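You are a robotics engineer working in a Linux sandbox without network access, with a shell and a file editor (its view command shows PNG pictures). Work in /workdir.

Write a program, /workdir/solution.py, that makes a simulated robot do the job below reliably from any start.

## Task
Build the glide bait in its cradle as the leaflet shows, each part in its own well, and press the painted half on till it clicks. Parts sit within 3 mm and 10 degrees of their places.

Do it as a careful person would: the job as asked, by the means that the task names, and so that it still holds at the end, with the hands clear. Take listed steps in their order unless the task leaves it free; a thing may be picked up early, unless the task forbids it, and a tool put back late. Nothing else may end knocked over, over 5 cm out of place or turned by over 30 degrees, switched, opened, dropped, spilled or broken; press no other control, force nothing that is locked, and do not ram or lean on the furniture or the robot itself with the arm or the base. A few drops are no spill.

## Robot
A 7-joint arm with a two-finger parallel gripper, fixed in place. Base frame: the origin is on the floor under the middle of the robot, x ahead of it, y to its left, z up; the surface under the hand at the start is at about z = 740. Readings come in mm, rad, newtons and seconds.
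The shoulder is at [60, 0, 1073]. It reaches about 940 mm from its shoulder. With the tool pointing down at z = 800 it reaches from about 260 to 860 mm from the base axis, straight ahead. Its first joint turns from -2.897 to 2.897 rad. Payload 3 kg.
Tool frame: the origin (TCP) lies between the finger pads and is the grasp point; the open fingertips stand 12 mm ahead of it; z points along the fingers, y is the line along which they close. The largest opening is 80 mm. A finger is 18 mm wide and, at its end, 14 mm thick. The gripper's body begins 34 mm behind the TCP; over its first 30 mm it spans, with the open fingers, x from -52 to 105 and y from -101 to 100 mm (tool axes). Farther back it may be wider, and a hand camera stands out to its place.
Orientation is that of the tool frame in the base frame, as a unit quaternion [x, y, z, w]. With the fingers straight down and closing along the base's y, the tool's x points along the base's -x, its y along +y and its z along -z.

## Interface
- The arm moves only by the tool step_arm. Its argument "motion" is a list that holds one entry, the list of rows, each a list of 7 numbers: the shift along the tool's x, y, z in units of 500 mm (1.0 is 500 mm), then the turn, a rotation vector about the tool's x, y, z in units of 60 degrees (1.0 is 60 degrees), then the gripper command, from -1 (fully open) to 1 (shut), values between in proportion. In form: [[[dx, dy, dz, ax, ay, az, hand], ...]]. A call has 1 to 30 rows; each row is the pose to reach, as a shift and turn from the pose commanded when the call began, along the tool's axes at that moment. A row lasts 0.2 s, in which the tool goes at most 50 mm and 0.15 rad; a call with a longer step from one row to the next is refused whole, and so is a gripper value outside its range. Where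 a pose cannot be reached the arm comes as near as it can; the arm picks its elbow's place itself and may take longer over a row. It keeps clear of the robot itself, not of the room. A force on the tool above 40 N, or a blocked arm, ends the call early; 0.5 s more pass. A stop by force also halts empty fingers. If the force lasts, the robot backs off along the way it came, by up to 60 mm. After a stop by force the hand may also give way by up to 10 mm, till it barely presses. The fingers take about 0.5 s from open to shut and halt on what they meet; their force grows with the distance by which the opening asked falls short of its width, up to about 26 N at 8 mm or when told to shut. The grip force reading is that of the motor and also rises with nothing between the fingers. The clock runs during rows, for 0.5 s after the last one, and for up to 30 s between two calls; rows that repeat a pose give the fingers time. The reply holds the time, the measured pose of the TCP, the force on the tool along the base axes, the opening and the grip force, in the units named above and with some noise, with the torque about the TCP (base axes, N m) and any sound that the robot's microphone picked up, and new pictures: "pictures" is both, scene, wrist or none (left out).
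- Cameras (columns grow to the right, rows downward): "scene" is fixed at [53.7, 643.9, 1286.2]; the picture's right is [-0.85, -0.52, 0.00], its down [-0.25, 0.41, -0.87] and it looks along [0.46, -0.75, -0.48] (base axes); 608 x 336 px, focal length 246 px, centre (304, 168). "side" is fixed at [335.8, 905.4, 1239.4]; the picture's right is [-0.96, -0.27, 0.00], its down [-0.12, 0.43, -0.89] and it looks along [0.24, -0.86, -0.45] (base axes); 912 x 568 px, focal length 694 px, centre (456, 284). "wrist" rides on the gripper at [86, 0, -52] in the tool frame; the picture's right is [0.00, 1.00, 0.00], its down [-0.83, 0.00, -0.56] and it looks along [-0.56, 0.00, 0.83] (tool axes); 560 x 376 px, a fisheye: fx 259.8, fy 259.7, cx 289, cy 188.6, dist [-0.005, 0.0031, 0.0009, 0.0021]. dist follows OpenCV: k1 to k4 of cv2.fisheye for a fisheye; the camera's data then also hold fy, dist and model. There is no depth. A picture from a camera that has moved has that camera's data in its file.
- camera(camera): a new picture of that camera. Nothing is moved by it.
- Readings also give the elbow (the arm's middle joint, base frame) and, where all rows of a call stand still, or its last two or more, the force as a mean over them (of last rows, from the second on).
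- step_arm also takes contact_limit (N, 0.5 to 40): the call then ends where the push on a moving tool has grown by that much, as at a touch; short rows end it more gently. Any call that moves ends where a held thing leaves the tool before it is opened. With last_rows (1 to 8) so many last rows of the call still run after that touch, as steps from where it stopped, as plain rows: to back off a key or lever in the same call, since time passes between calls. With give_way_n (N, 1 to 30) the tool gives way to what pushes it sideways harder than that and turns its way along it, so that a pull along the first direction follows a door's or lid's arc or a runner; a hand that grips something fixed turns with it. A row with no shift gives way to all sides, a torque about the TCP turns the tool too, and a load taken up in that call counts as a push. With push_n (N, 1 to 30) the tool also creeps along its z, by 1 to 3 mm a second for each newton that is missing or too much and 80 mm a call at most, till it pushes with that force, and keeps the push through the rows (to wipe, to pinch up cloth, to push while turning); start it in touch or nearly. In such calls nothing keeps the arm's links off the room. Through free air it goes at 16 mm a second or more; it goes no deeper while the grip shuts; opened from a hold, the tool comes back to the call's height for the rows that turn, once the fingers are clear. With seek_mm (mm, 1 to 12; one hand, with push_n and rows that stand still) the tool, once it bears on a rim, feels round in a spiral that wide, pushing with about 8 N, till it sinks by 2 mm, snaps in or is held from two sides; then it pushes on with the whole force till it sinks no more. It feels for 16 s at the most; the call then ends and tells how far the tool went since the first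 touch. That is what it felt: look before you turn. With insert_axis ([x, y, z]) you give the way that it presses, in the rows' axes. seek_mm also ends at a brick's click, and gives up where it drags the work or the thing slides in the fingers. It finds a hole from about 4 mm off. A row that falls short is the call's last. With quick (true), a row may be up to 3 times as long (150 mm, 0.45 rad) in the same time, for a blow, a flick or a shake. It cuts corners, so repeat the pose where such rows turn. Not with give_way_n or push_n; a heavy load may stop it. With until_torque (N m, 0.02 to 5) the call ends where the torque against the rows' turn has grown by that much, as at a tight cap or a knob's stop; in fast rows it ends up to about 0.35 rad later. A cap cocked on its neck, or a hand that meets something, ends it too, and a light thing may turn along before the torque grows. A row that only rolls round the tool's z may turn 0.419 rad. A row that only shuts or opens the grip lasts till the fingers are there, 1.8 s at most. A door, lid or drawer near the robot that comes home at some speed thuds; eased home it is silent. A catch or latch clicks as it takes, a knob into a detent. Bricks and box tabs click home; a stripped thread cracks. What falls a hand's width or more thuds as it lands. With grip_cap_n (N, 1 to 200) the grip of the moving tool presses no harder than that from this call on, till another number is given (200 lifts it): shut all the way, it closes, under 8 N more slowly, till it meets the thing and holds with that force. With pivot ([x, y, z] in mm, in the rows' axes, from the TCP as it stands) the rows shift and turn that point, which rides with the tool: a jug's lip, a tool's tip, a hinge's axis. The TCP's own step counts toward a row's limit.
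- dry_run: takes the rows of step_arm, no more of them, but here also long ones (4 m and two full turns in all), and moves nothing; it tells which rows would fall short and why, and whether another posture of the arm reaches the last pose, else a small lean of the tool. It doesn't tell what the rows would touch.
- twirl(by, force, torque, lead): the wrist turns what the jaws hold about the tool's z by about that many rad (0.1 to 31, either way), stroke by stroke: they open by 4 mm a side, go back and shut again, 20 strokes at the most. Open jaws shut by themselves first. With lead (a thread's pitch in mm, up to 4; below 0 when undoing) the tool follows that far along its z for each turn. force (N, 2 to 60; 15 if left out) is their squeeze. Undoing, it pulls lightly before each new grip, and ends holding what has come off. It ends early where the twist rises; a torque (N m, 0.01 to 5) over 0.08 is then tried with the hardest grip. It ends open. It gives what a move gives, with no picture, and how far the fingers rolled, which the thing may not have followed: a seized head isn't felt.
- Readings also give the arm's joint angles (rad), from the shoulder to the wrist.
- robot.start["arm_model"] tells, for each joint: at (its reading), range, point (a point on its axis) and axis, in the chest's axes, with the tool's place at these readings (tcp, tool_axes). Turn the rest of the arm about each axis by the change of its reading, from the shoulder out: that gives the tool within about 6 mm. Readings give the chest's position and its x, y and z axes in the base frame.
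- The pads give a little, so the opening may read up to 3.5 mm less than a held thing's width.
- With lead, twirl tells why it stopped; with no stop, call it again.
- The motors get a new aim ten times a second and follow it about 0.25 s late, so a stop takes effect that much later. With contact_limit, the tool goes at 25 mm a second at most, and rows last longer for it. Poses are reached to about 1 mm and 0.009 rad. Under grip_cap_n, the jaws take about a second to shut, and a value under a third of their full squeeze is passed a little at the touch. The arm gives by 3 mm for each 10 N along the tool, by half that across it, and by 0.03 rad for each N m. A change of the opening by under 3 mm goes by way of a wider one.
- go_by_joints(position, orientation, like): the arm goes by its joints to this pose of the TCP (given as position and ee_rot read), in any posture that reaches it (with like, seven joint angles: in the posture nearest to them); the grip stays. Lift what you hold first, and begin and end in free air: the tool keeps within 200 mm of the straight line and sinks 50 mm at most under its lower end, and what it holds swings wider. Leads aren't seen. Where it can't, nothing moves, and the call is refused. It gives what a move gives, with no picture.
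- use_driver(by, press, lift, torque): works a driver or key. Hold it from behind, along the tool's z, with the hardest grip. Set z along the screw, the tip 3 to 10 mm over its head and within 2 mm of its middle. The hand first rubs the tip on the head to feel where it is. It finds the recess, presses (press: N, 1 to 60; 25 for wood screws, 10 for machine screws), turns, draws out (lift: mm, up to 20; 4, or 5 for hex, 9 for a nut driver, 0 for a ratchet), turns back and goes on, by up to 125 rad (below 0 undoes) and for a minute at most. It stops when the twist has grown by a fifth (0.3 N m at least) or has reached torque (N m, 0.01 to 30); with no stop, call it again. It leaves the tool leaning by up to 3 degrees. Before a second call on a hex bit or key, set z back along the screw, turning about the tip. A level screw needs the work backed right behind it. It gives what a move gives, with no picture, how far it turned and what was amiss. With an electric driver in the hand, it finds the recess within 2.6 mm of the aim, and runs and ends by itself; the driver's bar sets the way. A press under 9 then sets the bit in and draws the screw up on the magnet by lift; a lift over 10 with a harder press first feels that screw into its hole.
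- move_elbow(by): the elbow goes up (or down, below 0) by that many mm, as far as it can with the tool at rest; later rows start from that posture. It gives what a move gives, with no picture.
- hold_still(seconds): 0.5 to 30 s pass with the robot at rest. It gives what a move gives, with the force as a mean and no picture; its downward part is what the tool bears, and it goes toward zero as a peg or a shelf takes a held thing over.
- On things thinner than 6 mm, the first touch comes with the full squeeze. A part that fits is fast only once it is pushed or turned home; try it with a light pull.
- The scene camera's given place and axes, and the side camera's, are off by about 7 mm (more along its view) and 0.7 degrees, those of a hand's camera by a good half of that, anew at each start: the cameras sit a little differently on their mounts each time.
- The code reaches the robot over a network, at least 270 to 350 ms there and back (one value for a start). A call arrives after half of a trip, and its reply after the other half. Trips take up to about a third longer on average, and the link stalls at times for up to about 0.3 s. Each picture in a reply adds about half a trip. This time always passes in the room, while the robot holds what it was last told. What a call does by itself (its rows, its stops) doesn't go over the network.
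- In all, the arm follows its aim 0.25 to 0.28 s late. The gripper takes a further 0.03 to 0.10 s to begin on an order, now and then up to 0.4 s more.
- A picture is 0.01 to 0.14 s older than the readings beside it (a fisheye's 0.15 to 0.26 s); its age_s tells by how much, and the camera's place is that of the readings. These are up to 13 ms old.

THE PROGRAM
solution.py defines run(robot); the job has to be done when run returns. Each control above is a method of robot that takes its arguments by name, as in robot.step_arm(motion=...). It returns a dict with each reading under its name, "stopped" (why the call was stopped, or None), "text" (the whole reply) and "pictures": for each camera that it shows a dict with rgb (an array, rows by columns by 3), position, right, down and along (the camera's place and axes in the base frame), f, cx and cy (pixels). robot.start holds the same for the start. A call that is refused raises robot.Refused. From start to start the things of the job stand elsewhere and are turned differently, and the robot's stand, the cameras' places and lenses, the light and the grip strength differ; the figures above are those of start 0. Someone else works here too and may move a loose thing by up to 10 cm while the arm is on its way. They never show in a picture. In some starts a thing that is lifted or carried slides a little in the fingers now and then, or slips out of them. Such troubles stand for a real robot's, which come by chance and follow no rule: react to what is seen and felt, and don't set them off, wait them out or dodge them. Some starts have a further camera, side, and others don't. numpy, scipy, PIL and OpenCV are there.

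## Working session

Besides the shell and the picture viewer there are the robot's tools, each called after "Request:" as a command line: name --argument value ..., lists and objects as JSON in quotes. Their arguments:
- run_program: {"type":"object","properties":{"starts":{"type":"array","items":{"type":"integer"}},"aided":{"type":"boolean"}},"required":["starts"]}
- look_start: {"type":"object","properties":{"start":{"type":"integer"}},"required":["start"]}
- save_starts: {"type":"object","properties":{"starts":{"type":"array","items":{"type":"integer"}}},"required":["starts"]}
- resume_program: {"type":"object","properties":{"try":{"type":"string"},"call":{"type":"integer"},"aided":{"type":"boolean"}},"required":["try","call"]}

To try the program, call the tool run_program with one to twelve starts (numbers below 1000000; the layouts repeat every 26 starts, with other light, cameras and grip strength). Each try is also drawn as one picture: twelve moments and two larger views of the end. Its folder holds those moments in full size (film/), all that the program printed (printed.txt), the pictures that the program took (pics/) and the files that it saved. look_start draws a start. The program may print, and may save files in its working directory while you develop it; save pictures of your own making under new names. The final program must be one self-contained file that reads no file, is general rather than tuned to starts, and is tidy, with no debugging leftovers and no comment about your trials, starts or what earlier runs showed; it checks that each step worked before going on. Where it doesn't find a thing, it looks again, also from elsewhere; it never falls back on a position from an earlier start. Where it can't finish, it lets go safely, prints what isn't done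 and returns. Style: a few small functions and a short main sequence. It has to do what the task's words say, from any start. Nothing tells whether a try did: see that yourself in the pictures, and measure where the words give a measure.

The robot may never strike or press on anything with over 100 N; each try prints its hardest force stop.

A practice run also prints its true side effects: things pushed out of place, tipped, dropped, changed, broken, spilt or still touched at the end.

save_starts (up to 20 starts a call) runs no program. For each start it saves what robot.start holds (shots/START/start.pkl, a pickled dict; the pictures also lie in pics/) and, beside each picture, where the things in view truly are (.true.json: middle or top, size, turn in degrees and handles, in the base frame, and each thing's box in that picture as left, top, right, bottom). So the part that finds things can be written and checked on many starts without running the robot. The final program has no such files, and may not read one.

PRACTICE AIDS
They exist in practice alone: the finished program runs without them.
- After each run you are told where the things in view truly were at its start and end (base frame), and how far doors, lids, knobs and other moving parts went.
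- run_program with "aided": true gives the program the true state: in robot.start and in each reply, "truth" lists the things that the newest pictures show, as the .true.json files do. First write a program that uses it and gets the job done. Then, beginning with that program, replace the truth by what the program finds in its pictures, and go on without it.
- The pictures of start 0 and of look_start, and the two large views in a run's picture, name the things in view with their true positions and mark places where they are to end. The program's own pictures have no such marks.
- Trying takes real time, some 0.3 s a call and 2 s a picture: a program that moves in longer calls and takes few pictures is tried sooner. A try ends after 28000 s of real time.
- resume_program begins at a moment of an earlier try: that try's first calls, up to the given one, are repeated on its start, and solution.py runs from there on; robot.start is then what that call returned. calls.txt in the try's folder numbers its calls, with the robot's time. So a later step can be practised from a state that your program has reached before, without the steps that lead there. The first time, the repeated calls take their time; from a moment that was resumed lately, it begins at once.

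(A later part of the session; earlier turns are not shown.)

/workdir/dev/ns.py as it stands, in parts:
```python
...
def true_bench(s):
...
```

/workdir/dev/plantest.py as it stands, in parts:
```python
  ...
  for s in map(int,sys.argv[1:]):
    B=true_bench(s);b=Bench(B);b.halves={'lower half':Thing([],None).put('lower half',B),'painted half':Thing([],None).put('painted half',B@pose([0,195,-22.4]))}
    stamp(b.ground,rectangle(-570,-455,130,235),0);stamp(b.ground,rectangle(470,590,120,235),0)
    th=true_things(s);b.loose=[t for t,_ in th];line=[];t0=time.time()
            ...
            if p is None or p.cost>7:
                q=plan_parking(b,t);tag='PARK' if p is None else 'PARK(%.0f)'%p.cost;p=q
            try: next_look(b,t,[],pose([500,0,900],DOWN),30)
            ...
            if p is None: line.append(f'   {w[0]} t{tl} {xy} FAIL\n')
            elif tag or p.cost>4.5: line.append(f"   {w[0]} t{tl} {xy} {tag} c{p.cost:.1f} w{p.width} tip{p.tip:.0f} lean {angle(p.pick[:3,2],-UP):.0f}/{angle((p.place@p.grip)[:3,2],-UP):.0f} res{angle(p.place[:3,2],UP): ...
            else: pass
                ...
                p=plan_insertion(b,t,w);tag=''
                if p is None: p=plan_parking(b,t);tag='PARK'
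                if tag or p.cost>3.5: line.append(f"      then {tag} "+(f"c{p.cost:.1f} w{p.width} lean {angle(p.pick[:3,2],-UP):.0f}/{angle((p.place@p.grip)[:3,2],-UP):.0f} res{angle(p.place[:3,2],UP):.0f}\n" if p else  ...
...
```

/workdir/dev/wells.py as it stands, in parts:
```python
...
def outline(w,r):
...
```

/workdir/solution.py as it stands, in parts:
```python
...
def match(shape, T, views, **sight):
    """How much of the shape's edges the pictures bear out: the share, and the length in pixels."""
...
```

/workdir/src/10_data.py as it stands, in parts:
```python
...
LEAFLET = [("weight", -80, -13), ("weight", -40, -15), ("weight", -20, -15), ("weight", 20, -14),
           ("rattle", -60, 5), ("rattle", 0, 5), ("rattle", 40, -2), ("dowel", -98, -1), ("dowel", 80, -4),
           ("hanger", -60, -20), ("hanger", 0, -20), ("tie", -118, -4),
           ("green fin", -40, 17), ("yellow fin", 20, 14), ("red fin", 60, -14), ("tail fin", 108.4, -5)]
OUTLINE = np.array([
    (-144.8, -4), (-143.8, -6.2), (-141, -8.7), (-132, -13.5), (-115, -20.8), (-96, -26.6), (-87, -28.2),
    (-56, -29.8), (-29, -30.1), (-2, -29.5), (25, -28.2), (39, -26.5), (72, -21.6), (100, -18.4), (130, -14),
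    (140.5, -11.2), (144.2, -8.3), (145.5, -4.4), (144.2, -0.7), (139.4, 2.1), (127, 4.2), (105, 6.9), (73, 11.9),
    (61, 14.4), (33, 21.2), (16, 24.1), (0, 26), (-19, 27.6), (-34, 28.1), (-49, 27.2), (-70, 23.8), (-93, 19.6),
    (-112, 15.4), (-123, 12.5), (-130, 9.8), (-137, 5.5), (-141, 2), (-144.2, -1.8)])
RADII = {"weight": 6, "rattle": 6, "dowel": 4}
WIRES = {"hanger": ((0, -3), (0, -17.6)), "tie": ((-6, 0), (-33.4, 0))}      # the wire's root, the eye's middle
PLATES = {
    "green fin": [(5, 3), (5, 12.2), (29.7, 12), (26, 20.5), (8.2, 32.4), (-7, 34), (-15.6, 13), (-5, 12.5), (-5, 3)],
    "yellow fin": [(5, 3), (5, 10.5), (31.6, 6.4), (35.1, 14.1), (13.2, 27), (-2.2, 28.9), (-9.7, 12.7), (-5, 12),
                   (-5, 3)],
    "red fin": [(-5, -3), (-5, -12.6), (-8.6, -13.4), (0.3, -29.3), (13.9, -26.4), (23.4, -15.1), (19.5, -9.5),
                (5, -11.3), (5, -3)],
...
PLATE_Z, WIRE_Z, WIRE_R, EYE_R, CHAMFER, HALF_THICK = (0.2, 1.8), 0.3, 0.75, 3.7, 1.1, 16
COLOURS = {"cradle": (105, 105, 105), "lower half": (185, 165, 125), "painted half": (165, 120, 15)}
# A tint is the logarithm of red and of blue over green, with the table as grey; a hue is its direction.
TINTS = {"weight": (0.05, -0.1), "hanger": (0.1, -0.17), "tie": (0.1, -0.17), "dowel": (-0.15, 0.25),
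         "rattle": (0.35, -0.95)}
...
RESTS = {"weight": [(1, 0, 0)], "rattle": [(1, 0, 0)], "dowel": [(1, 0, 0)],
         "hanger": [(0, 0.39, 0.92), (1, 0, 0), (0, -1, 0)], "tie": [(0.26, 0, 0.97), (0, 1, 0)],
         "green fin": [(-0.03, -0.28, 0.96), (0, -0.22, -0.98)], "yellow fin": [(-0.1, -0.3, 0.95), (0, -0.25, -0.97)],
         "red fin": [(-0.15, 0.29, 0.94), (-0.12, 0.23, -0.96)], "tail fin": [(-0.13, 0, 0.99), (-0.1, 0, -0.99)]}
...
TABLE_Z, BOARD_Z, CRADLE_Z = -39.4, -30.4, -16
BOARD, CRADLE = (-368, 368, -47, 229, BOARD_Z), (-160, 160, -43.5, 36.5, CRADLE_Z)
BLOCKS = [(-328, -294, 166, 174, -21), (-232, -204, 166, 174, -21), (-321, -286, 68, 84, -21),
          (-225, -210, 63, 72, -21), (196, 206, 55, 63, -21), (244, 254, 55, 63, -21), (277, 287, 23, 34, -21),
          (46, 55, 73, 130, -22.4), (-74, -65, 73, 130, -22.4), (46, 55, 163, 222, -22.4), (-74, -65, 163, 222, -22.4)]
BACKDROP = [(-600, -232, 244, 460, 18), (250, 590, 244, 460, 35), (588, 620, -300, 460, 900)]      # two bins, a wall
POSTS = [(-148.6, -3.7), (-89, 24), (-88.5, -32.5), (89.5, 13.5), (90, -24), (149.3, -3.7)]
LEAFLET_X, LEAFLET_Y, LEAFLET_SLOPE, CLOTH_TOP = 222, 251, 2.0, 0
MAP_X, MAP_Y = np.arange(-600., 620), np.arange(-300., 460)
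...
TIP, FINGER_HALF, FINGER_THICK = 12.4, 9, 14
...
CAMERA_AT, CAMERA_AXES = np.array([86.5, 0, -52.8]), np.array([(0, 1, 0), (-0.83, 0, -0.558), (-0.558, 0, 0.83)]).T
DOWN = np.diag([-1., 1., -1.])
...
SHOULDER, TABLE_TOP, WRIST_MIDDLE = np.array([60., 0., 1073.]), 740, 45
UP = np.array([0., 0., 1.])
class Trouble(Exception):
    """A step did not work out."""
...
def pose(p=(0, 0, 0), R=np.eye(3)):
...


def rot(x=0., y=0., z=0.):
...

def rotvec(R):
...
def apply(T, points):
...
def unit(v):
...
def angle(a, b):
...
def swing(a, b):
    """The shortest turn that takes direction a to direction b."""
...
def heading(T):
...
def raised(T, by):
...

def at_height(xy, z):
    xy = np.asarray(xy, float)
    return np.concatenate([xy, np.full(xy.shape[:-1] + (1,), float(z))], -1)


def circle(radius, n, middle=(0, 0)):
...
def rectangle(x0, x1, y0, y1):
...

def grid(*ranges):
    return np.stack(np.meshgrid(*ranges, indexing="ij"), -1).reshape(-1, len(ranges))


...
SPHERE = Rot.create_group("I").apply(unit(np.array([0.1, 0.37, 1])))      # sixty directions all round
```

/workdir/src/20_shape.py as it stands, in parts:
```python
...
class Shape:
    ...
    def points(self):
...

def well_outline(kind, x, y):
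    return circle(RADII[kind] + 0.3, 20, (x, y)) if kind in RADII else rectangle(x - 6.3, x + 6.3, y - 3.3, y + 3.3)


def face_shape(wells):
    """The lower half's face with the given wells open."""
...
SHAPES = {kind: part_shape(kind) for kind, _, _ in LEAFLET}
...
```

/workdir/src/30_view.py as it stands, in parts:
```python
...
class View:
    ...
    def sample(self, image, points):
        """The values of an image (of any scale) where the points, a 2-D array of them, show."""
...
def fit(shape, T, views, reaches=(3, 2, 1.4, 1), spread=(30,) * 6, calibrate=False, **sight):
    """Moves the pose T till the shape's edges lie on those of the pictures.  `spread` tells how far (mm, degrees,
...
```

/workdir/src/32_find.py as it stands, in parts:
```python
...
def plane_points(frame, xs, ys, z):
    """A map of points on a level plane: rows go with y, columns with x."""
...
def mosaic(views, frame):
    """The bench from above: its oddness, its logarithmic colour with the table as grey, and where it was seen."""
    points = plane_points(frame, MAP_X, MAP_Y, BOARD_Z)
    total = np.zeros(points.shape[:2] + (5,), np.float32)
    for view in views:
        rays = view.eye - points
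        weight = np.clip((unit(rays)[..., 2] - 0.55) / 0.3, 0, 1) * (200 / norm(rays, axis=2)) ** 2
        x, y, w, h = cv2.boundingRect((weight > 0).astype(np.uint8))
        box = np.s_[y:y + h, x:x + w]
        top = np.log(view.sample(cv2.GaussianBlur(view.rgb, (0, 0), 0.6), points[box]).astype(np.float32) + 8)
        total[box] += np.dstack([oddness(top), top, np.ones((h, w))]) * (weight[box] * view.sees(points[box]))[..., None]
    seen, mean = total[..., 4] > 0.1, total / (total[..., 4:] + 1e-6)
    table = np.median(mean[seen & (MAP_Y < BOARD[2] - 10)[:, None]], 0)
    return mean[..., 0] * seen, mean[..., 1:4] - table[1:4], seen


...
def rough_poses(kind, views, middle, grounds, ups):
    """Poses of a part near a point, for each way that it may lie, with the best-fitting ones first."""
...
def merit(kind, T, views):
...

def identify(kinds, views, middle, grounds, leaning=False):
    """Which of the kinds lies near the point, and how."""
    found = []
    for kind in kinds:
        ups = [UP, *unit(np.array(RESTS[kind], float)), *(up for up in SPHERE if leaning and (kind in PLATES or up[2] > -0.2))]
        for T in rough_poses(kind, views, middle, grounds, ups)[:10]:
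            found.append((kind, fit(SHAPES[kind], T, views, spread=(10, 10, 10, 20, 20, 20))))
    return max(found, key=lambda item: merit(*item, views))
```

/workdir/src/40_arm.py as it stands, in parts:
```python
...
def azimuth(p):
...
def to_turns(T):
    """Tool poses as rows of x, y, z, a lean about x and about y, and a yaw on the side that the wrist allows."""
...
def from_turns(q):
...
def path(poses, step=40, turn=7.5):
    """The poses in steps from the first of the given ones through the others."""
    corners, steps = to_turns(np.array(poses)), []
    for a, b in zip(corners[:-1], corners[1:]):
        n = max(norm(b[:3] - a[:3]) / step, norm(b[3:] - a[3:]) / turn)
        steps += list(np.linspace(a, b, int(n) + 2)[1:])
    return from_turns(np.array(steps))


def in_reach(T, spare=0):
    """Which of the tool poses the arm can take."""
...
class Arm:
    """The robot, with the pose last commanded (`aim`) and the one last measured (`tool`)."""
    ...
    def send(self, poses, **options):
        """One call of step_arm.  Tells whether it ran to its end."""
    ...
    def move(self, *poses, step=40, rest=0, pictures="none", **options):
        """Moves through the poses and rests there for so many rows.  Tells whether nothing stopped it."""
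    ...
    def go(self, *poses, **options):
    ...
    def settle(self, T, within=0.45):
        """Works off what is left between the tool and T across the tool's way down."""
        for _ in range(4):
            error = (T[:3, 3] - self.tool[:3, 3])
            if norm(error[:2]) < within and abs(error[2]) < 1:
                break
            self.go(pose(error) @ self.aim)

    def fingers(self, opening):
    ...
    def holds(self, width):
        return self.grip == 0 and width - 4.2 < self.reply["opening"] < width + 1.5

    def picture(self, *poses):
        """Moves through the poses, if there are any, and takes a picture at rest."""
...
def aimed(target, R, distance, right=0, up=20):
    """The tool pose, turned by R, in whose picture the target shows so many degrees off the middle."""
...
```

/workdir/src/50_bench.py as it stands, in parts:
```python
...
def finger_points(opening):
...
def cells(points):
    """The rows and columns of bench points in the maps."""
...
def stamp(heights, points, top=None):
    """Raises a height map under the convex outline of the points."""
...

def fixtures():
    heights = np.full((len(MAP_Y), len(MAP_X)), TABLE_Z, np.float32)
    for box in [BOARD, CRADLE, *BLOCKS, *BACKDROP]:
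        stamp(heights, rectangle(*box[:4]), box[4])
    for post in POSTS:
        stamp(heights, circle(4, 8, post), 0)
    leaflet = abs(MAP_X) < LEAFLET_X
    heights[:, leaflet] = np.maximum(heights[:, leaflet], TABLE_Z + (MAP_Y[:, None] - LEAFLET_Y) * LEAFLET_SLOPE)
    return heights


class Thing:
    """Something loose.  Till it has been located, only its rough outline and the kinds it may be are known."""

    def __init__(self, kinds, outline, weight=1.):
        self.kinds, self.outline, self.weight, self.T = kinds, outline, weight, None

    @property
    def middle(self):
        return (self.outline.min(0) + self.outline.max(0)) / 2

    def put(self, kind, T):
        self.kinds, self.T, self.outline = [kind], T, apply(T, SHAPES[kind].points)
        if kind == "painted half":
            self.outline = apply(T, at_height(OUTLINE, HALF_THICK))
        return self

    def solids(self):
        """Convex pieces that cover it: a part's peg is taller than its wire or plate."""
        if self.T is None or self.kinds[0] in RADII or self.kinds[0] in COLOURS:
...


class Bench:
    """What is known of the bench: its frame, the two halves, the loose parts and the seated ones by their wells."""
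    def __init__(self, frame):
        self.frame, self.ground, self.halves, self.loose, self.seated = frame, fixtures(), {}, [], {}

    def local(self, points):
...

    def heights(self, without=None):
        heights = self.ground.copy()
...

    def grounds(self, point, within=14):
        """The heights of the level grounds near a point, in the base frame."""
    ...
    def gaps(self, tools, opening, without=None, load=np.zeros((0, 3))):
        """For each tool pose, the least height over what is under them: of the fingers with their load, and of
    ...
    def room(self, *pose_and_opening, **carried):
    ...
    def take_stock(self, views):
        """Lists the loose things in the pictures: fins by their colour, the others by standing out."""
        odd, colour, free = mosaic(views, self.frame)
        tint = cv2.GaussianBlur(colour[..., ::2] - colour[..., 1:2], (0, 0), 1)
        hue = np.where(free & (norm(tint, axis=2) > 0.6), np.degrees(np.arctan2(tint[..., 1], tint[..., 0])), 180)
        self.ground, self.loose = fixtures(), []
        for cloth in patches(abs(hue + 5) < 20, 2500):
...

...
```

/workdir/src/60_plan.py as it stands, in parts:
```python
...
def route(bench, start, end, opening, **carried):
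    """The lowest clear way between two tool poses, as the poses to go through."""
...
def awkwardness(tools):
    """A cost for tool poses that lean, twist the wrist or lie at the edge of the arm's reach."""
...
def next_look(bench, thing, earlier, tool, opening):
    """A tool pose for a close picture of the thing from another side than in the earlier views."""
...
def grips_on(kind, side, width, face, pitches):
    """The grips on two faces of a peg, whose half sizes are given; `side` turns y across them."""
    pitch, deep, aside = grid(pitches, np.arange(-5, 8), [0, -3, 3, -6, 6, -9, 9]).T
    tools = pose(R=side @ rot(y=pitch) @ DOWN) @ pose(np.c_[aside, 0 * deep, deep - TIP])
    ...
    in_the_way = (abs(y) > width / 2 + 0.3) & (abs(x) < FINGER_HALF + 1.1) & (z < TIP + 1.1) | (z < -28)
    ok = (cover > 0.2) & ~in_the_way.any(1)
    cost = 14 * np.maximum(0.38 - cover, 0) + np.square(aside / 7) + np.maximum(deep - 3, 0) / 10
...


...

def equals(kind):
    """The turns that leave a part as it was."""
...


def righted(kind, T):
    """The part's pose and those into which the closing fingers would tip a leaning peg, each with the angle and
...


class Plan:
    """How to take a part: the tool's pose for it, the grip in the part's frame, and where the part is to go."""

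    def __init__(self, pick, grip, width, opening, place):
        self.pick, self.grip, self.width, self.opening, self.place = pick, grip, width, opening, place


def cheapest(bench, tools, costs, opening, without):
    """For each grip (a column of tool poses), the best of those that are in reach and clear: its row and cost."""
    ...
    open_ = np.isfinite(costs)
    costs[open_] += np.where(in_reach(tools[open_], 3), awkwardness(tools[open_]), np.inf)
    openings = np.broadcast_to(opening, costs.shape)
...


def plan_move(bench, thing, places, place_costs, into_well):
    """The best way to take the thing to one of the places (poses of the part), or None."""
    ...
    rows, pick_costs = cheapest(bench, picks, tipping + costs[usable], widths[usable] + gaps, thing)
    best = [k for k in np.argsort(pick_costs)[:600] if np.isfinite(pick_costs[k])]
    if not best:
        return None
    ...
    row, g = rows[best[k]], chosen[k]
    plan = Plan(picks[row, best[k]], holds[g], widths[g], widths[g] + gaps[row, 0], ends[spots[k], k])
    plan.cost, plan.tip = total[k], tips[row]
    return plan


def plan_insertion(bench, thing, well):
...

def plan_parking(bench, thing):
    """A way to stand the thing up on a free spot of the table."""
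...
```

View /workdir/shots/1/pics/000_scene.png

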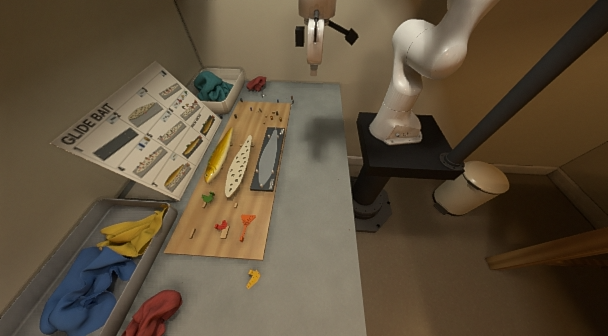

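```bash
cd /workdir && python3 - <<'E'
import re
def sub(f,a,b):
    s=open(f).read(); assert s.count(a)==1,(f,a,s.count(a)); open(f,'w').write(s.replace(a,b))
# data
sub('src/10_data.py','''BACKDROP = [(-600, -232, 244, 460, 18), (250, 590, 244, 460, 35), (588, 620, -300, 460, 900)]      # two bins, a wall''',
'''BINS, WALL = [(-620, -238, 247, 460, 14), (261, 590, 248, 460, 32)], (590, 620, -300, 460, 900)''')
sub('src/10_data.py','LEAFLET_X, LEAFLET_Y, LEAFLET_SLOPE, CLOTH_TOP = 222, 251, 2.0, 0','SHEET_HALF, SHEET_FOOT, SHEET_SLOPE, CLOTH_TOP = 210, 250, 2.2, -8      # the leaflet leans back; cloths lie about')
sub('src/10_data.py','''def grid(*ranges):''','''def rounded(x0, x1, y0, y1, radius):
    return np.vstack([circle(radius, 16, xy) for xy in rectangle(x0 + radius, x1 - radius, y0 + radius, y1 - radius)])


def grid(*ranges):''')
sub('src/10_data.py','''== 1



SPHERE''','''== 1


SPHERE''')
# bench
sub('src/50_bench.py',open('src/50_bench.py').read().split('def fixtures():')[1].split('class Thing')[0].join(['def fixtures():','']),
'''def fixtures(sheet=pose((0, SHEET_FOOT, 0))):
    """The height map of what stands on the bench anyway, with the middle of the leaflet's foot at the given pose."""
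    heights = np.full((len(MAP_Y), len(MAP_X)), TABLE_Z, np.float32)
    for box in [BOARD, CRADLE, WALL, *BLOCKS]:
        stamp(heights, rectangle(*box[:4]), box[4])
    for box in BINS:
        stamp(heights, rounded(*box[:4], 20), box[4])
    for post in POSTS:
        stamp(heights, circle(4, 8, post), 0)
    x, y, _ = np.moveaxis(plane_points(inv(sheet), MAP_X, MAP_Y, 0), -1, 0)
    return np.maximum(heights, TABLE_Z + y * SHEET_SLOPE * (abs(x) < SHEET_HALF + 1), dtype=np.float32)


def sheet_pose(brightness):
    """Where the leaflet's foot and its sides part the light paper from the dark table in a map."""
    x, y, turn = grid(np.arange(-24, 25, 2), SHEET_FOOT + np.arange(-10, 24), np.arange(-5, 5.1, 0.5)).T
    poses, rise = pose(np.c_[x, y, 0 * x], rot(z=turn)), 0
    for inward, sign in ((2, 1), (-2, -1)):
        rim = np.vstack([grid(np.arange(-200, 201, 16), [inward]),
                         grid((SHEET_HALF - inward) * np.array([1, -1]), np.arange(3, 12))])
        rise += sign * brightness[cells(apply(poses, at_height(rim, 0)))].sum(1)
    return poses[rise.argmax()] @ pose((0, (BOARD_Z - TABLE_Z) / 2, 0))


''')
sub('src/50_bench.py','self.ground, self.loose = fixtures(), []','self.ground, self.loose = fixtures(sheet_pose(colour.mean(2))), []')
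sub('src/50_bench.py','odd, colour, free = mosaic(views, self.frame)','odd, colour, free, self.grey = mosaic(views, self.frame)')
sub('src/50_bench.py','''        self.frame, self.ground, self.halves, self.loose, self.seated = frame, fixtures(), {}, [], {}
''','''        self.frame, self.ground, self.grey = frame, fixtures(), None
        self.halves, self.loose, self.seated = {}, [], {}
''')
sub('src/32_find.py','''    """The bench from above: its oddness, its logarithmic colour with the table as grey, and where it was seen."""''',
'''    """The bench from above: its oddness, its logarithmic colour less the table's, where it was seen, and the
    table's colour."""''')
sub('src/32_find.py','table[1:4], seen','table[1:4], seen, table[1:4]')
s=open('src/32_find.py').read()
s=s[:s.index('def identify(')]+'''def tint_at(point, views, grey):
    spots = point + grid(*[[-1.5, 0, 1.5]] * 3)[None]
    colour = np.median(np.log(np.vstack([view.sample(view.rgb, spots)[0] for view in views]) + 8.), 0) - grey
    return colour[::2] - colour[1]


def rest_ups(kind):
    """The directions in a part that may point up when it rests on level ground."""
    return np.array([UP, *unit(np.array(RESTS[kind], float))])


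def identify(kinds, views, middle, grounds, leaning=False):
    """Which of the kinds lies near the point, and how.  With `leaning` it need not rest on level ground."""
    found = []
    for kind in kinds:
        ups = [*rest_ups(kind), *(up for up in SPHERE if leaning and (kind in PLATES or up[2] > -0.2))]
        for T in rough_poses(kind, views, middle, grounds, ups)[:10]:
            found.append((kind, fit(SHAPES[kind], T, views, spread=(10, 10, 10, 20, 20, 20))))
    return max(found, key=lambda item: merit(*item, views))


'''
open('src/32_find.py','w').write(s)
# arm: dwell at corners
sub('src/40_arm.py','''        steps += list(np.linspace(a, b, int(n) + 2)[1:])
    return from_turns(np.array(steps))''','''        steps += list(np.linspace(a, b, int(n) + 2))
    return from_turns(np.array(steps[1:]))''')
sub('src/40_arm.py','''    """The poses in steps from the first of the given ones through the others."""''','''    """The poses in steps from the first of the given ones through the others, with a halt at each."""''')
# planner
sub('src/60_plan.py','[0, -3, 3, -6, 6, -9, 9]','np.arange(-10, 11, 2)')
sub('src/60_plan.py','(cover > 0.2)','(cover > 0.12)')
sub('src/60_plan.py','''    best = [k for k in np.argsort(pick_costs)[:600] if np.isfinite(pick_costs[k])]
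''','''    order = np.argsort(pick_costs)[:np.isfinite(pick_costs).sum()]
    turns = np.unique(np.round(holds[usable[order], :3, :3], 3) + 0, axis=0, return_inverse=True)[1]
    best = [k for turn in np.unique(turns) for k in order[turns == turn][:40 if into_well else 12]]
''')
s=open('src/60_plan.py').read()
s=s[:s.index('def plan_parking(')]+'''def free_spot(bench, thing):
    """A point of the table in front of the cradle with nothing near it."""
    heights = bench.heights(thing)
    spots = [xy for xy in grid([0, 90, -90, 180, -180, 270, -270], [-160, -210])
             if heights[cells(xy + grid(*[np.arange(-80, 81, 2)] * 2))].max() < BOARD_Z - 1]
    if not spots:
        raise Trouble("there is no room on the table")
    spot = min(spots, key=lambda xy: norm(xy - bench.local(thing.middle)[:2] / 3))
    return apply(bench.frame, at_height(spot, TABLE_Z))


def standing(kind, R, spot):
    """The poses of a part, turned by R, that just touches the table at the spot."""
    return pose(spot - (R[..., 2, :] @ SHAPES[kind].points.T).min(-1)[..., None] * UP, R)


def plan_parking(bench, thing):
    """A way to stand the thing up on a free spot of the table, or else to lay it there."""
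    kind, spot = thing.kinds[0], free_spot(bench, thing)
    tilts = np.array([(0, 0), (6, 0), (-6, 0), (0, 6), (0, -6), (0, 12), (0, -12)])
    upright = rot(*tilts.T), np.square(norm(tilts, axis=1) / 6)
    as_it_lies = (thing.T @ equals(kind))[:, :3, :3], np.zeros(len(equals(kind)))
    for stances, costs in upright, as_it_lies:
        yaw, k = grid(np.arange(0, 360, 30), np.arange(len(costs))).T
        plan = plan_move(bench, thing, standing(kind, rot(z=yaw) @ stances[k], spot), costs[k], False)
        if plan:
            return plan


def plan_fetching(bench, thing):
    """A way to bring a part out of a far or tight place, holding it by whatever comes between the fingers."""
    kind, plans = thing.kinds[0], []
    yaw, pitch, roll, aside, high = grid(np.arange(0, 360, 10), [-32, -20, 0, 20, 32, 42, 50], [-12, 0, 12],
                                         [-14, -7, 0, 7, 14], [1.5, 5, 10]).T
    R = rot(z=yaw) @ rot(y=pitch) @ rot(x=roll) @ DOWN
    tools = pose(thing.T[:3, 3], R) @ pose(np.c_[aside, 0 * aside, 0 * aside - TIP])
    lowest = apply(tools, finger_points(24))[..., 2].min(1)
    tools = tools @ pose(((thing.outline[:, 2].min() + high - lowest) / R[:, 2, 2])[:, None] * UP)
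    for tool in tools[in_reach(tools)]:
        x, y, z = apply(inv(tool), thing.outline).T
        between, firm = (abs(x) < FINGER_HALF + 1.5) & (z < TIP + 1.5), (abs(x) < FINGER_HALF - 1) & (z < TIP - 2)
        if firm.sum() > 10 and np.ptp(y[between]) < 50 and z.min() > -28:
            tool = tool @ pose((0, (y[between].min() + y[between].max()) / 2, 0))
            plans.append((tool, 40 / firm.sum() + np.ptp(y[between]) / 10, 4 * np.ceil(np.ptp(y[between]) / 4) + 6))
    if plans:
        tools, costs, openings = map(np.array, zip(*plans))
        costs = cheapest(bench, tools[None], costs[None], openings[None], thing)[1]
        if np.isfinite(costs.min()):
            pick, spot = tools[costs.argmin()], free_spot(bench, thing)
            place = standing(kind, rot(z=azimuth(spot) - azimuth(pick[:3, 3])) @ thing.T[:3, :3], spot)
            return Plan(pick, inv(thing.T) @ pick, None, openings[costs.argmin()], place, costs.min())


'''
s=s.replace('''    def __init__(self, pick, grip, width, opening, place):
        self.pick, self.grip, self.width, self.opening, self.place = pick, grip, width, opening, place
''','''    def __init__(self, pick, grip, width, opening, place, cost):
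        self.pick, self.grip, self.width, self.opening = pick, grip, width, opening
        self.place, self.cost = place, cost
''')
s=s.replace('''    plan = Plan(picks[row, best[k]], holds[g], widths[g], widths[g] + gaps[row, 0], ends[spots[k], k])
    plan.cost, plan.tip = total[k], tips[row]
    return plan
''','''    return Plan(picks[row, best[k]], holds[g], widths[g], widths[g] + gaps[row, 0], ends[spots[k], k], total[k])
''')
s=s.replace('in_reach(tools[open_], 3)','in_reach(tools[open_])')
open('src/60_plan.py','w').write(s)
s=open('dev/plantest.py').read()
s=s.replace(" tip{p.tip:.0f}","").replace("q=plan_parking(b,t);tag","q=plan_parking(b,t) or plan_fetching(b,t);tag").replace("p=plan_parking(b,t);tag","p=plan_parking(b,t) or plan_fetching(b,t);tag")
s=s.replace("stamp(b.ground,rectangle(-570,-455,130,235),0);stamp(b.ground,rectangle(470,590,120,235),0)","b.ground=fixtures(pose((0,260,0)));stamp(b.ground,rectangle(-570,-455,130,235),CLOTH_TOP);stamp(b.ground,np.array([(472,150),(480,200),(520,238),(590,200),(590,130),(520,128.)]),CLOTH_TOP)")
s=s.replace("B=true_bench(s);","B=true_bench(s) if s!=1 else true_bench(4);")
open('dev/plantest.py','w').write(s)
E
(timeout 560 python3 dev/plantest.py $(seq 0 12) > /tmp/p1.txt 2>&1 &) ; timeout 560 python3 dev/plantest.py $(seq 13 25) > /tmp/p2.txt 2>&1; sleep 15; cat /tmp/p1.txt /tmp/p2.txt
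```

```text
0 29s 
   weight t90 [263. -66.] PARK c0.4 w18 lean 0/0 res90 z-33
      then PARK c7.0 w12 lean 35/49 res6
   hanger t48 [234. 238.] PARK c1.9 w12 lean 24/24 res132 z-24
   yellow fin t33 [-391.  163.]  c5.3 w6 lean 21/6 res0 z0
1 22s 
   weight t0 [233. 277.] FAIL
   yellow fin t18 [-415.  -30.]  c5.2 w12 lean 18/0 res0 z0
2 17s 
   tie t90 [399. 121.] PARK c0.8 w18 lean 0/0 res90 z-36
      then PARK c10.8 w12 lean 48/36 res6
3 16s 
   tie t26 [388. 222.] PARK c6.6 w12 lean 24/24 res0 z-30
4 15s 
   hanger t23 [210. 184.] PARK c0.8 w12 lean 5/18 res0 z-30
   green fin t25 [-377.  156.] PARK c7.9 w12 lean 41/41 res25 z-26
5 17s 
   hanger t0 [463. 218.] PARK c2.9 wNone lean 20/20 res0 z-30
      then PARK c0.2 w6 lean 0/0 res0
      then PARK c0.2 w6 lean 0/0 res0
      then PARK c0.3 w6 lean 0/0 res0
   red fin t41 [-377.  179.] PARK c5.2 w12 lean 13/48 res0 z-30
6 13s 
   tie t90 [198. 247.] FAIL
7 14s 
   yellow fin t37 [-196.  234.] PARK c3.1 w12 lean 7/30 res6 z-30
8 16s 
   rattle t90 [279. -67.] PARK c0.3 w18 lean 0/0 res90 z-33
      then PARK c7.6 w12 lean 50/34 res6
   red fin t2 [-375.  166.] PARK c5.6 wNone lean 34/34 res2 z-30
9 14s 
   hanger t23 [269.  64.]  c5.2 w6 lean 6/6 res0 z0
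   hanger t23 [280. 158.] PARK c0.7 w12 lean 5/18 res0 z-30
10 19s 
   weight t0 [457. 167.] PARK c3.2 wNone lean 12/12 res0 z-30
   hanger t90 [318. -67.] PARK c0.6 w18 lean 0/0 res90 z-33
      then PARK c8.9 w6 lean 48/36 res6
11 12s 
   weight t90 [173. 253.] FAIL
   green fin t2 [-375.  179.] PARK c5.6 wNone lean 34/34 res2 z-30
12 15s 
   weight t0 [234. 254.]  c6.0 w12 lean 30/30 res0 z4
   rattle t90 [390. -17.] PARK c0.4 w18 lean 0/0 res90 z-33
      then PARK c7.1 w12 lean 35/49 res6
   hanger t48 [373.  94.]  c4.5 w6 lean 14/0 res0 z0
13 25s 
   rattle t0 [455. 165.] PARK(8) c3.5 w12 lean 30/30 res0 z-30
14 25s 
   rattle t90 [387.  88.] PARK c0.4 w18 lean 0/0 res90 z-33
      then PARK c7.0 w12 lean 35/49 res6
   hanger t25 [226. 228.] PARK c3.0 wNone lean 20/20 res25 z-30
   red fin t17 [-350.  176.]  c5.1 w12 lean 16/30 res0 z1
15 17s 
   hanger t0 [503.  72.] PARK c0.8 w12 lean 0/0 res0 z-30
   tie t0 [197. 209.] PARK c0.3 w12 lean 0/0 res0 z-30
16 19s 
   hanger t0 [401. 215.] PARK c2.8 wNone lean 20/20 res0 z-30
   hanger t23 [180. 209.] PARK c1.0 w12 lean 1/24 res0 z-30
   tie t0 [431.  51.] PARK c0.2 w6 lean 0/0 res0 z-30
      then  c8.1 w12 lean 30/30 res0
   green fin t15 [-190.  215.] PARK(8) c3.3 w12 lean 33/18 res0 z-30
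17 17s 
   rattle t90 [335. -70.] PARK c0.3 w18 lean 0/0 res90 z-33
      then PARK c7.5 w12 lean 50/34 res6
   tie t0 [414. 183.] PARK(9) c4.3 w12 lean 24/24 res0 z-30
18 16s 
   dowel t0 [458. 176.] PARK c3.2 wNone lean 12/12 res0 z-30
   hanger t23 [191. 220.] PARK(7) c0.7 w12 lean 17/6 res0 z-30
19 20s 
   weight t90 [217. -69.] PARK c0.4 w18 lean 0/0 res90 z-33
      then PARK c7.4 w12 lean 35/49 res6
   weight t90 [358. -62.] PARK c0.3 w18 lean 0/0 res90 z-33
      then PARK c7.4 w12 lean 35/49 res6
   hanger t90 [388. -17.] PARK c0.5 w12 lean 0/0 res90 z-36
      then PARK c10.5 w12 lean 48/36 res6
   tie t0 [182.  20.] PARK c0.3 w12 lean 0/0 res0 z-30
20 13s 
   yellow fin t18 [-399.  180.] PARK c4.5 wNone lean 32/32 res18 z-30
   red fin t17 [-302.  208.]  c5.0 w12 lean 15/30 res0 z1
21 14s 
   dowel t0 [241. 259.] PARK c5.5 w8 lean 40/40 res0 z-30
   tie t0 [301. 154.] PARK(8) c0.3 w12 lean 0/0 res0 z-30
22 14s 
   hanger t90 [286. -64.] PARK c0.5 w12 lean 0/0 res90 z-36
      then PARK c10.5 w12 lean 48/36 res6
   tie t0 [368. 176.] PARK c0.2 w12 lean 0/0 res0 z-30
23 17s 
   weight t90 [350. -70.] PARK c0.4 w18 lean 0/0 res90 z-33
      then PARK c7.5 w12 lean 50/34 res6
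   hanger t2 [379. 179.] PARK c1.5 w12 lean 16/18 res0 z-30
   green fin t15 [-339.  133.]  c5.7 w12 lean 21/6 res0 z0
   yellow fin t18 [-399.   58.] PARK c2.1 w12 lean 14/30 res0 z-30
24 17s 
   weight t90 [390.  39.] PARK c0.4 w18 lean 0/0 res90 z-33
      then PARK c7.5 w12 lean 50/34 res6
   rattle t0 [235. 270.] FAIL
   tie t0 [264. 213.] PARK c3.8 w12 lean 24/24 res0 z-30
25 16s 
   weight t90 [384.  -7.] PARK c0.4 w18 lean 0/0 res90 z-33
      then PARK c7.4 w12 lean 50/34 res6
   hanger t23 [185. 166.] PARK c0.6 w12 lean 11/12 res0 z-30
   green fin t15 [-412.  177.] PARK c5.0 wNone lean 32/32 res15 z-30
```

```bash
cd /workdir && cat > src/70_job.py <<'E'
# ------------------------------------------------------------------------------------------------- looking
def way(arm, bench, end, **carried):
    return route(bench, arm.aim, end, arm.reply["opening"], **carried)


def overview(arm, bench, name):
    """The rough pose of the cradle or of a half, from high above."""
    for turn in (22, -8, 52):
        tool = pose(SHOULDER * (1, 1, 0) + rot(z=turn) @ (516, 0, 1020), rot(z=turn) @ DOWN)
        view = arm.picture(*way(arm, bench, tool) if bench else [tool])
        T, likely = spot(name, view, TABLE_TOP + (33 if name == "lower half" else 23))
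        note("spot", name, T[:3, 3], heading(T), likely)  #dev
        if likely > 0.5:
            return T
    raise Trouble(f"the {name} is not to be seen")


def look_over(arm, bench, T, count):
    """Pictures of a large thing from poses that differ as much as can be."""
    along, yaw, pitch, right = grid([-75, 0, 75], np.linspace(-1, 1, 9) * (30 + 10 * count), [-12, 0, 28], [-20, 20]).T
    R = rot(z=azimuth(T[:3, 3]) + WRIST_MIDDLE + yaw) @ rot(y=pitch) @ DOWN
    tools = aimed(apply(T, along[:, None] * (1, 0, 0)), R, 165, right, 12)
    tools = tools[in_reach(tools, 10) & (bench.room(tools, 80) > 15)]
    if not len(tools):
        raise Trouble("there is no room for a look")
    q, chosen = to_turns(tools) / (100, 100, 100, 25, 25, 80), [awkwardness(tools).argmin()]
    while len(chosen) < count:
        chosen.append(norm(q[:, None] - q[chosen], axis=2).min(1).argmax())
    return [arm.picture(*way(arm, bench, tools[k])) for k in sorted(chosen, key=lambda k: q[k, 5])]


def locate_large(arm, bench, name, T=None, calibrate=False):
    """The exact pose of the cradle or of a half, which is expected at T, if that is given."""
    shape, mount = SHAPES[name], arm.mount.copy()
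    for _ in range(3):
        T = overview(arm, bench, name) if T is None else T
        tag("cal" if calibrate else name)  #dev
        views, found = look_over(arm, bench, T, 8 if calibrate else 3), []
        for start in T, T @ pose(R=rot(z=180)):
            arm.mount[:] = mount
            T = fit(shape, start, views, (14, 10, 7, 5, 3, 2, 1.4, 1, 1), (30, 30, 10, 2, 2, 10), calibrate)
            found.append((match(shape, T, views)[0], T, arm.mount.copy()))
        share, T, arm.mount[:] = max(found, key=lambda item: item[0])
        note("located", name, T[:3, 3], rotvec(T), [f[0] for f in found])  #dev
        if share > 0.7:
            return T
        T, arm.mount[:] = None, mount
    raise Trouble(f"the {name} could not be located")


def get_bearings(arm):
    """Finds the bench and the halves, and calibrates the camera on the way."""
    frame = raised(overview(arm, None, "cradle"), -CRADLE_Z)
    bench = Bench(frame if apply(inv(frame), SHOULDER)[1] < 0 else frame @ pose(R=rot(z=180)))
    bench.put_half("painted half", overview(arm, bench, "painted half"))
    bench.put_half("lower half", locate_large(arm, bench, "lower half", calibrate=True))
    note("mount", arm.mount[:3, 3] - CAMERA_AT @ CAMERA_AXES, rotvec(arm.mount))  #dev
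    bench.frame = levelled(locate_large(arm, bench, "cradle", bench.frame))
    return bench


def survey(arm, bench, shift=0):
    """Goes over the whole bench and lists the loose parts."""
    views = []
    tag("survey")  #dev
    for k, x in enumerate((-390, -220, 50, 230, 410)):
        for y in (-190, -70, 50, 170)[::(-1) ** (k + 1)]:
            tool = bench.frame @ pose((x + shift, y + 86 - shift, TABLE_Z + 147), rot(z=90) @ DOWN)
            while not in_reach(tool, 8) and norm(tool[:2, 3]) > 500:
                tool[:2, 3] -= 10 * unit(tool[:2, 3] - SHOULDER[:2])
            views.append(arm.picture(*way(arm, bench, tool)))
    bench.take_stock(views)
    note("stock", [(t.kinds[0][:3], *bench.local(t.middle)[:2].round().astype(int).tolist(), round(float(t.weight), 2)) for t in bench.loose if t.weight > 0.17])  #dev


def locate(arm, bench, thing):
    """Finds out what the thing is and how it lies.  Returns the pictures of it, or None if nothing is there."""
    views = []
    tag("locate")  #dev
    for count in (2, 3, 4):
        while len(views) < count:
            tool = next_look(bench, thing, views, arm.aim, arm.reply["opening"])
            views.append(arm.picture(*way(arm, bench, tool)))
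        kind, T = identify(thing.kinds, views, thing.middle, bench.grounds(thing.middle), leaning=count > 2)
        if RADII.get(kind) == 6:
            kind = min(("weight", "rattle"), key=lambda kind: norm(tint_at(T[:3, 3], views, bench.grey) - TINTS[kind]))
        share, length = match(SHAPES[kind], T, views)
        note("see", thing.kinds, kind, bench.local(T[:3, 3]), "up", T[2, :3], share, length, tint_at(T[:3, 3], views, bench.grey), T=T, kind=kind)  #dev
        if share > 0.55:
            thing.put(kind, rested(kind, T))
            bench.loose = [other for other in bench.loose if other.T is not None or not thing.covers(other.middle)]
            return views
    bench.loose.remove(thing)


def find(arm, bench, kind):
    """A loose part of the kind, located, and the pictures of it."""
    for shift in (0, 25, None):
        for thing in sorted(bench.loose, key=lambda thing: -thing.weight):
            if kind in thing.kinds and thing in bench.loose:
                views = locate(arm, bench, thing)
                if views and thing.kinds == [kind]:
                    return thing, views
        if shift is not None:
            survey(arm, bench, shift)
    raise Trouble(f"no {kind} is to be found")


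def check_face(bench, views):
    """Makes sure that the lower half is still in its place, and follows its play in the cradle."""
    shape = face_shape([well for well in LEAFLET if well not in bench.seated])
    T = fit(shape, bench.frame, views, (2, 1.4, 1), (0.5, 0.5, 0.05, 0.02, 0.02, 0.3))
    note("face", (inv(bench.frame) @ T)[:3, 3], heading(inv(bench.frame) @ T), match(shape, T, views))  #dev
    return T


def seat_height(bench, well, views):
    """How far the part in the well stands above its place; infinite if it is not seen there."""
    shape = SHAPES[well[0]]
    found = [fit(shape, raised(bench.well(well), z), views, (2, 1.4, 1), (0.3, 0.3, 3, 2, 2, 2), held=True)
             for z in (0, 3, 6, 9)]
    T = max(found, key=lambda T: match(shape, T, views, held=True)[0])
    note("seat", (inv(bench.well(well)) @ T)[:3, 3], rotvec(inv(bench.well(well)) @ T), match(shape, T, views, held=True))  #dev
    return bench.local(T[:3, 3])[2] if match(shape, T, views, held=True)[0] > 0.4 else np.inf


# ------------------------------------------------------------------------------------------------- handling
def drawn_back(tool, by=25):
    return tool @ pose((0, 0, -by))


def close_on(arm, tool, width):
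    """Brings the open fingers to the pose, shuts them and checks that they hold something of that width."""
    arm.settle(drawn_back(tool, 10))
    touched = not arm.move(tool @ inv(drawn_back(tool, 10)) @ arm.aim, step=4, contact_limit=3)
    miss = apply(inv(arm.tool), tool[:3, 3])
    note("approach", touched, miss, arm.reply["ft_force"])  #dev
    if norm(miss) > 3:
        raise Trouble("the fingers met something on their way")
    arm.fingers(0)
    note("closed", arm.reply["opening"], width, arm.reply["ft_force"])  #dev
    if not arm.holds(width):
        raise Trouble("the fingers did not close on the part as planned")
    return pose(miss * (1, 0, 1))


def take(arm, bench, thing, plan, views):
    """Picks a part up.  Returns its pose in the tool's frame."""
    shape = SHAPES[thing.kinds[0]]
    arm.fingers(plan.opening)
    tag("hover")  #dev
    view = arm.picture(*way(arm, bench, drawn_back(plan.pick)))
    T = fit(shape, thing.T, views + [view], (1.4, 1), (2, 2, 2, 3, 3, 3), held=True)
    note("hover", T[:3, 3] - thing.T[:3, 3], match(shape, T, [view], held=True), T=T, kind=thing.kinds[0])  #dev
    if match(shape, T, [view], held=True)[0] < 0.4:
        raise Trouble("the part is not where it was")
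    held = close_on(arm, pose(T[:3, 3] - thing.T[:3, 3]) @ plan.pick, plan.width) @ inv(plan.grip)
    arm.go(raised(arm.aim, 20), step=10)
    return held


def carry(arm, bench, thing, tool, held):
    """Brings what the fingers hold to the tool's pose.  Returns a picture from there."""
    load = apply(held, SHAPES[thing.kinds[0]].points[::3])
    tag("carry")  #dev
    view = arm.picture(*way(arm, bench, tool, without=thing, load=load))
    note("carried", arm.reply["opening"], T=arm.tool @ held, kind=thing.kinds[0])  #dev
    if arm.reply["opening"] < 2:
        raise Trouble(f"the {thing.kinds[0]} slipped out of the fingers")
    return view


def lower(arm, tool, limit):
    """Lowers the tool to a pose, or till it meets that force.  Returns how far short it stays."""
    arm.move(pose((tool[2, 3] - arm.tool[2, 3] - 0.5) * UP) @ arm.aim, step=3, contact_limit=limit)
    note("lowered", arm.tool[:3, 3] - tool[:3, 3], arm.reply["ft_force"], bool(arm.reply["stopped"]))  #dev
    return arm.tool[2, 3] - tool[2, 3]


def feel_in(arm, tool, force=10):
    """Feels round for the hole under the held thing.  Returns how far short of its pose the tool stays."""
    arm.send([arm.aim] * 3, push_n=force, seek_mm=4, insert_axis=(-arm.aim[2, :3]).tolist())
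    note("felt", arm.tool[:3, 3] - tool[:3, 3], arm.reply["text"].splitlines()[-1][:200])  #dev
    return arm.tool[2, 3] - tool[2, 3]


def let_go(arm, by=5):
    """Opens the fingers a little and draws them back.  Returns a picture from there."""
    arm.fingers(min(arm.reply["opening"] + by, 80))
    tag("let go")  #dev
    return arm.picture(drawn_back(arm.aim))


def park(arm, bench, thing, place, held):
    """Sets the held part down on the table."""
    tool = place @ inv(held)
    carry(arm, bench, thing, raised(tool, 12), held)
    lower(arm, raised(tool, -3), 2.5)
    thing.put(thing.kinds[0], arm.tool @ held).weight = 2
    let_go(arm, 14)


def insert(arm, bench, thing, well, plan, held):
    """Sets the held part into its well, or else aside.  Tells whether it is in."""
    tool = plan.place @ inv(held)
    view = carry(arm, bench, thing, raised(tool, 22), held)
    check_face(bench, [view])
    arm.settle(raised(tool, 12))
    if lower(arm, tool, 8) > 4 and feel_in(arm, tool) > 4:
        arm.go(raised(arm.aim, 22), step=10)
        park(arm, bench, thing, standing(well[0], plan.place[:3, :3], free_spot(bench, thing)), held)
        return False
    bench.loose.remove(thing)
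    bench.seated[well] = thing.put(well[0], bench.well(well))
    seat_height(bench, well, [let_go(arm)])
    return True


def back_off(arm):
    """After a mishap: lets go of what may be left between the fingers and rises."""
    arm.fingers(max(arm.reply["opening"] + 5, arm.grip))
    arm.move(raised(arm.aim, 40), step=15)


def fill(arm, bench, well):
    """Gets a part into the well, by way of the table if it cannot be held for that where it lies."""
    for _ in range(8):
        thing, views = find(arm, bench, well[0])
        try:
            plan = plan_insertion(bench, thing, well)
            other = None
            if not plan or plan.cost > 7 and thing.weight < 2:
                other = plan_parking(bench, thing) or plan_fetching(bench, thing)
            p = other or plan  #dev
            if p: note("plan", well, "park" if other else "insert", p.cost, p.width, p.opening, "lean", angle(p.pick[:3, 2], -UP), angle((p.place @ p.grip)[:3, 2], -UP), "grip", p.grip[:3, 3])  #dev
            if other:
                park(arm, bench, thing, other.place, take(arm, bench, thing, other, views))
            elif not plan:
                raise Trouble("the fingers have no room")
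            elif insert(arm, bench, thing, well, plan, take(arm, bench, thing, plan, views)):
                return
        except Trouble as trouble:
            print(f"{well[0]}: {trouble}")
            back_off(arm)
    raise Trouble(f"a {well[0]} is not in its well")


# ------------------------------------------------------------------------------------------------- the halves
def move_half(arm, bench, name, place):
    """Takes a half by its edges and lowers it to the place."""
    half, shape = bench.halves[name], SHAPES[name]
    grips = pose((*HALF_GRIP, 1 if name == "lower half" else TIP - 3), rot(z=np.array([0, 180])) @ DOWN)
    grip = grips[(awkwardness(half.T @ grips) + awkwardness(place @ grips)).argmin()]
    arm.fingers(74)
    tag("half hover")  #dev
    view = arm.picture(*way(arm, bench, drawn_back(half.T @ grip, 40)))
    note("half hover", match(shape, half.T, [view]))  #dev
    if match(shape, half.T, [view])[0] < 0.5:
        raise Trouble(f"the {name} is not where it was")
    held = close_on(arm, half.T @ grip, 58) @ inv(grip)
    arm.go(raised(arm.aim, 45), step=10)
    tag("half held")  #dev
    view = arm.picture(raised(place @ grip, 30))
    held2 = inv(arm.tool) @ fit(shape, arm.tool @ held, [view], (5, 3, 2, 1.4, 1), (3, 1, 1, 2, 3, 3), held=True)
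    note("in hand", (inv(held) @ held2)[:3, 3], rotvec(inv(held) @ held2), match(shape, arm.tool @ held2, [view], held=True))  #dev
    tool = place @ inv(held2)
    arm.settle(raised(tool, 14))
    lower(arm, tool, 6)
    let_go(arm, 14)


def seat_lower_half(arm, bench):
    for _ in range(4):
        try:
            move_half(arm, bench, "lower half", bench.frame)
        except Trouble as trouble:
            print(f"lower half: {trouble}")
            back_off(arm)
        T = locate_large(arm, bench, "lower half", bench.frame)
        bench.put_half("lower half", T)
        off = inv(bench.frame) @ T
        note("lower half off", off[:3, 3], rotvec(off))  #dev
        if norm(apply(off, at_height(OUTLINE, 0)) - at_height(OUTLINE, 0), axis=1).max() < 3:
            bench.frame = levelled(T)
            return
    raise Trouble("the lower half is not in the cradle")


def run(robot):
    arm = Arm(robot)
    try:
        bench = get_bearings(arm)
        seat_lower_half(arm, bench)
        survey(arm, bench)
        for well in LEAFLET:
            checkpoint(arm, bench)  #dev
            fill(arm, bench, well)
        checkpoint(arm, bench)  #dev
    except Trouble as trouble:
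        print("Not done:", trouble)
    back_off(arm)
E
python3 - <<'E'
def sub(f,a,b):
    s=open(f).read(); assert s.count(a)==1,(f,a,s.count(a)); open(f,'w').write(s.replace(a,b))
sub('src/10_data.py','''def at_height(xy, z):''','''def levelled(T):
    return pose(T[:3, 3], rot(z=heading(T)))


def at_height(xy, z):''')
sub('src/10_data.py','''COLOURS = ''','''HALF_GRIP = (-15, -1.2)      # where a half is widest, near its centre of mass
COLOURS = ''')
sub('src/32_find.py','''def identify(''','''def rested(kind, T):
    """The pose T, turned into the nearest way of resting if it differs from that by no more than a fit may."""
    ups = rest_ups(kind)
    if kind in RADII:
        ups = np.array([UP, -UP, unit(T[2, :3] * (1, 1, 0))])
    elif kind in WIRES:
        ups = np.vstack([ups, ups @ equals(kind)[1, :3, :3]])
    up = ups[angle(ups, T[2, :3]).argmin()]
    near = angle(up, T[2, :3]) < (3 if kind in PLATES else 7)
    return pose(T[:3, 3], swing(T[:3, :3] @ up, UP) @ T[:3, :3]) if near else T


def identify(''')
s=open('src/60_plan.py').read();i=s.index('def equals(');j=s.index('def righted(')
eq=s[i:j];open('src/60_plan.py','w').write(s[:i]+s[j:])
sub('src/20_shape.py','def well_outline(',eq+'def well_outline(')
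sub('src/50_bench.py','''    def solids(self):''','''    def covers(self, point):
        return norm(self.outline[:, :2] - point[:2], axis=1).min() < 9

    def solids(self):''')
sub('src/50_bench.py','''    def heights(self, without=None):''','''    def put_half(self, name, T):
        self.halves[name] = Thing([], None).put(name, T)

    def heights(self, without=None):''')
sub('src/40_arm.py','''        """Works off what is left between the tool and T across the tool's way down."""
        for _ in range(4):''','''        """Goes to T and works off what is left between the tool and it."""
        self.go(T, step=10)
        for _ in range(4):''')
sub('src/40_arm.py','''        return self.grip == 0 and width - 4.2 < self.reply["opening"] < width + 1.5''','''        """Whether the shut fingers hold something of that width, or of any if it is None."""
        return self.reply["opening"] > 1 and (width is None or width - 4.2 < self.reply["opening"] < width + 1.5)''')
E
cat > dev/rec.py <<'E'


# ================================================================= development only
import pickle as _pk, traceback as _tb, time as _tm, copy as _cp
np.set_printoptions(suppress=True, linewidth=250, precision=1)
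_NOTES, _STATES = [], []
def _fmt(a):
    if isinstance(a, (float, np.floating)): return '%.2f' % a
    if isinstance(a, (tuple, list)): return '(' + ' '.join(map(_fmt, a)) + ')'
    if isinstance(a, np.ndarray) and a.size == 3 and abs(a).max() <= 1.001: return np.array2string(a, precision=2)
    return str(a)
def note(*a, **kw):
    line = '%d t%.0f ' % (len(_ROBOT.log) - 1, _ROBOT.log[-1][2].get('t', 0)) + ' '.join(map(_fmt, a))
    _NOTES.append((len(_ROBOT.log) - 1, line, a[0], kw))
    open('notes.txt', 'a').write(line + '\n')
def tag(t): _ROBOT.tag = t
def checkpoint(arm, bench):
    f = lambda t: (t.kinds, t.outline, t.weight, t.T)
    _STATES.append(dict(call=len(_ROBOT.log) - 1, mount=arm.mount.copy(), aim=arm.aim, grip=arm.grip, frame=bench.frame, ground=bench.ground, grey=bench.grey,
                        halves={k: f(t) for k, t in bench.halves.items()}, loose=[f(t) for t in bench.loose], seated={k: f(t) for k, t in bench.seated.items()}))
class _Rec:
    def __init__(s, robot):
        s._r, s.Refused, s.start, s.log, s.tag = robot, robot.Refused, robot.start, [], ''
        s._keep('start', {}, robot.start)
    def _keep(s, name, kw, rep):
        r = dict(rep); r['pictures'] = {}
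        for c, p in (rep.get('pictures') or {}).items():
            if c == 'wrist':
                p = dict(p); p['rgb'] = cv2.imencode('.png', p['rgb'])[1]; r['pictures'][c] = p
        s.log.append((name, kw, r, s.tag))
    def __getattr__(s, name):
        def call(**kw):
            rep = getattr(s._r, name)(**kw); s._keep(name, kw, rep); return rep
        return call
_run = run
def run(robot):
    global _ROBOT
    r = _ROBOT = _Rec(robot); t = _tm.process_time(); w = _tm.time()
    try: _run(r)
    except Exception: print(_tb.format_exc()[-1500:])
    _pk.dump(r.log, open('log.pkl', 'wb')); _pk.dump((_NOTES, _STATES), open('notes.pkl', 'wb'))
    print('calls', len(r.log) - 1, 'pictures', sum(1 for l in r.log if l[2]['pictures']), 'cpu %.0f wall %.0f' % (_tm.process_time() - t, _tm.time() - w), 'sim', r.log[-1][2].get('t'))
E
cat >> dev/ns.py <<'E'
def note(*a,**k): pass
def tag(*a): pass
def notes(run): return pickle.load(open(glob.glob(f'/workdir/runs/{run}*/notes.pkl')[0],'rb'))
def bench_of(st):
    def f(x):
        t=Thing(x[0],x[1],x[2]);t.T=x[3];return t
    b=Bench(st['frame']);b.ground=st['ground'];b.grey=st['grey'];b.halves={k:f(x) for k,x in st['halves'].items()};b.loose=[f(x) for x in st['loose']];b.seated={k:f(x) for k,x in st['seated'].items()}
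    return b
E
sed -i 's/for well in LEAFLET:$/for well in LEAFLET[:5]:/' /dev/null; dev/build.sh dev/rec.py && sed -i 's/^        for well in LEAFLET:$/        for well in LEAFLET[:2]:/' solution.py && grep -n "LEAFLET\[:2\]" solution.py
```

```text
1346 solution.py
1298:        for well in LEAFLET[:2]:sed: couldn't edit /dev/null: not a regular file
```

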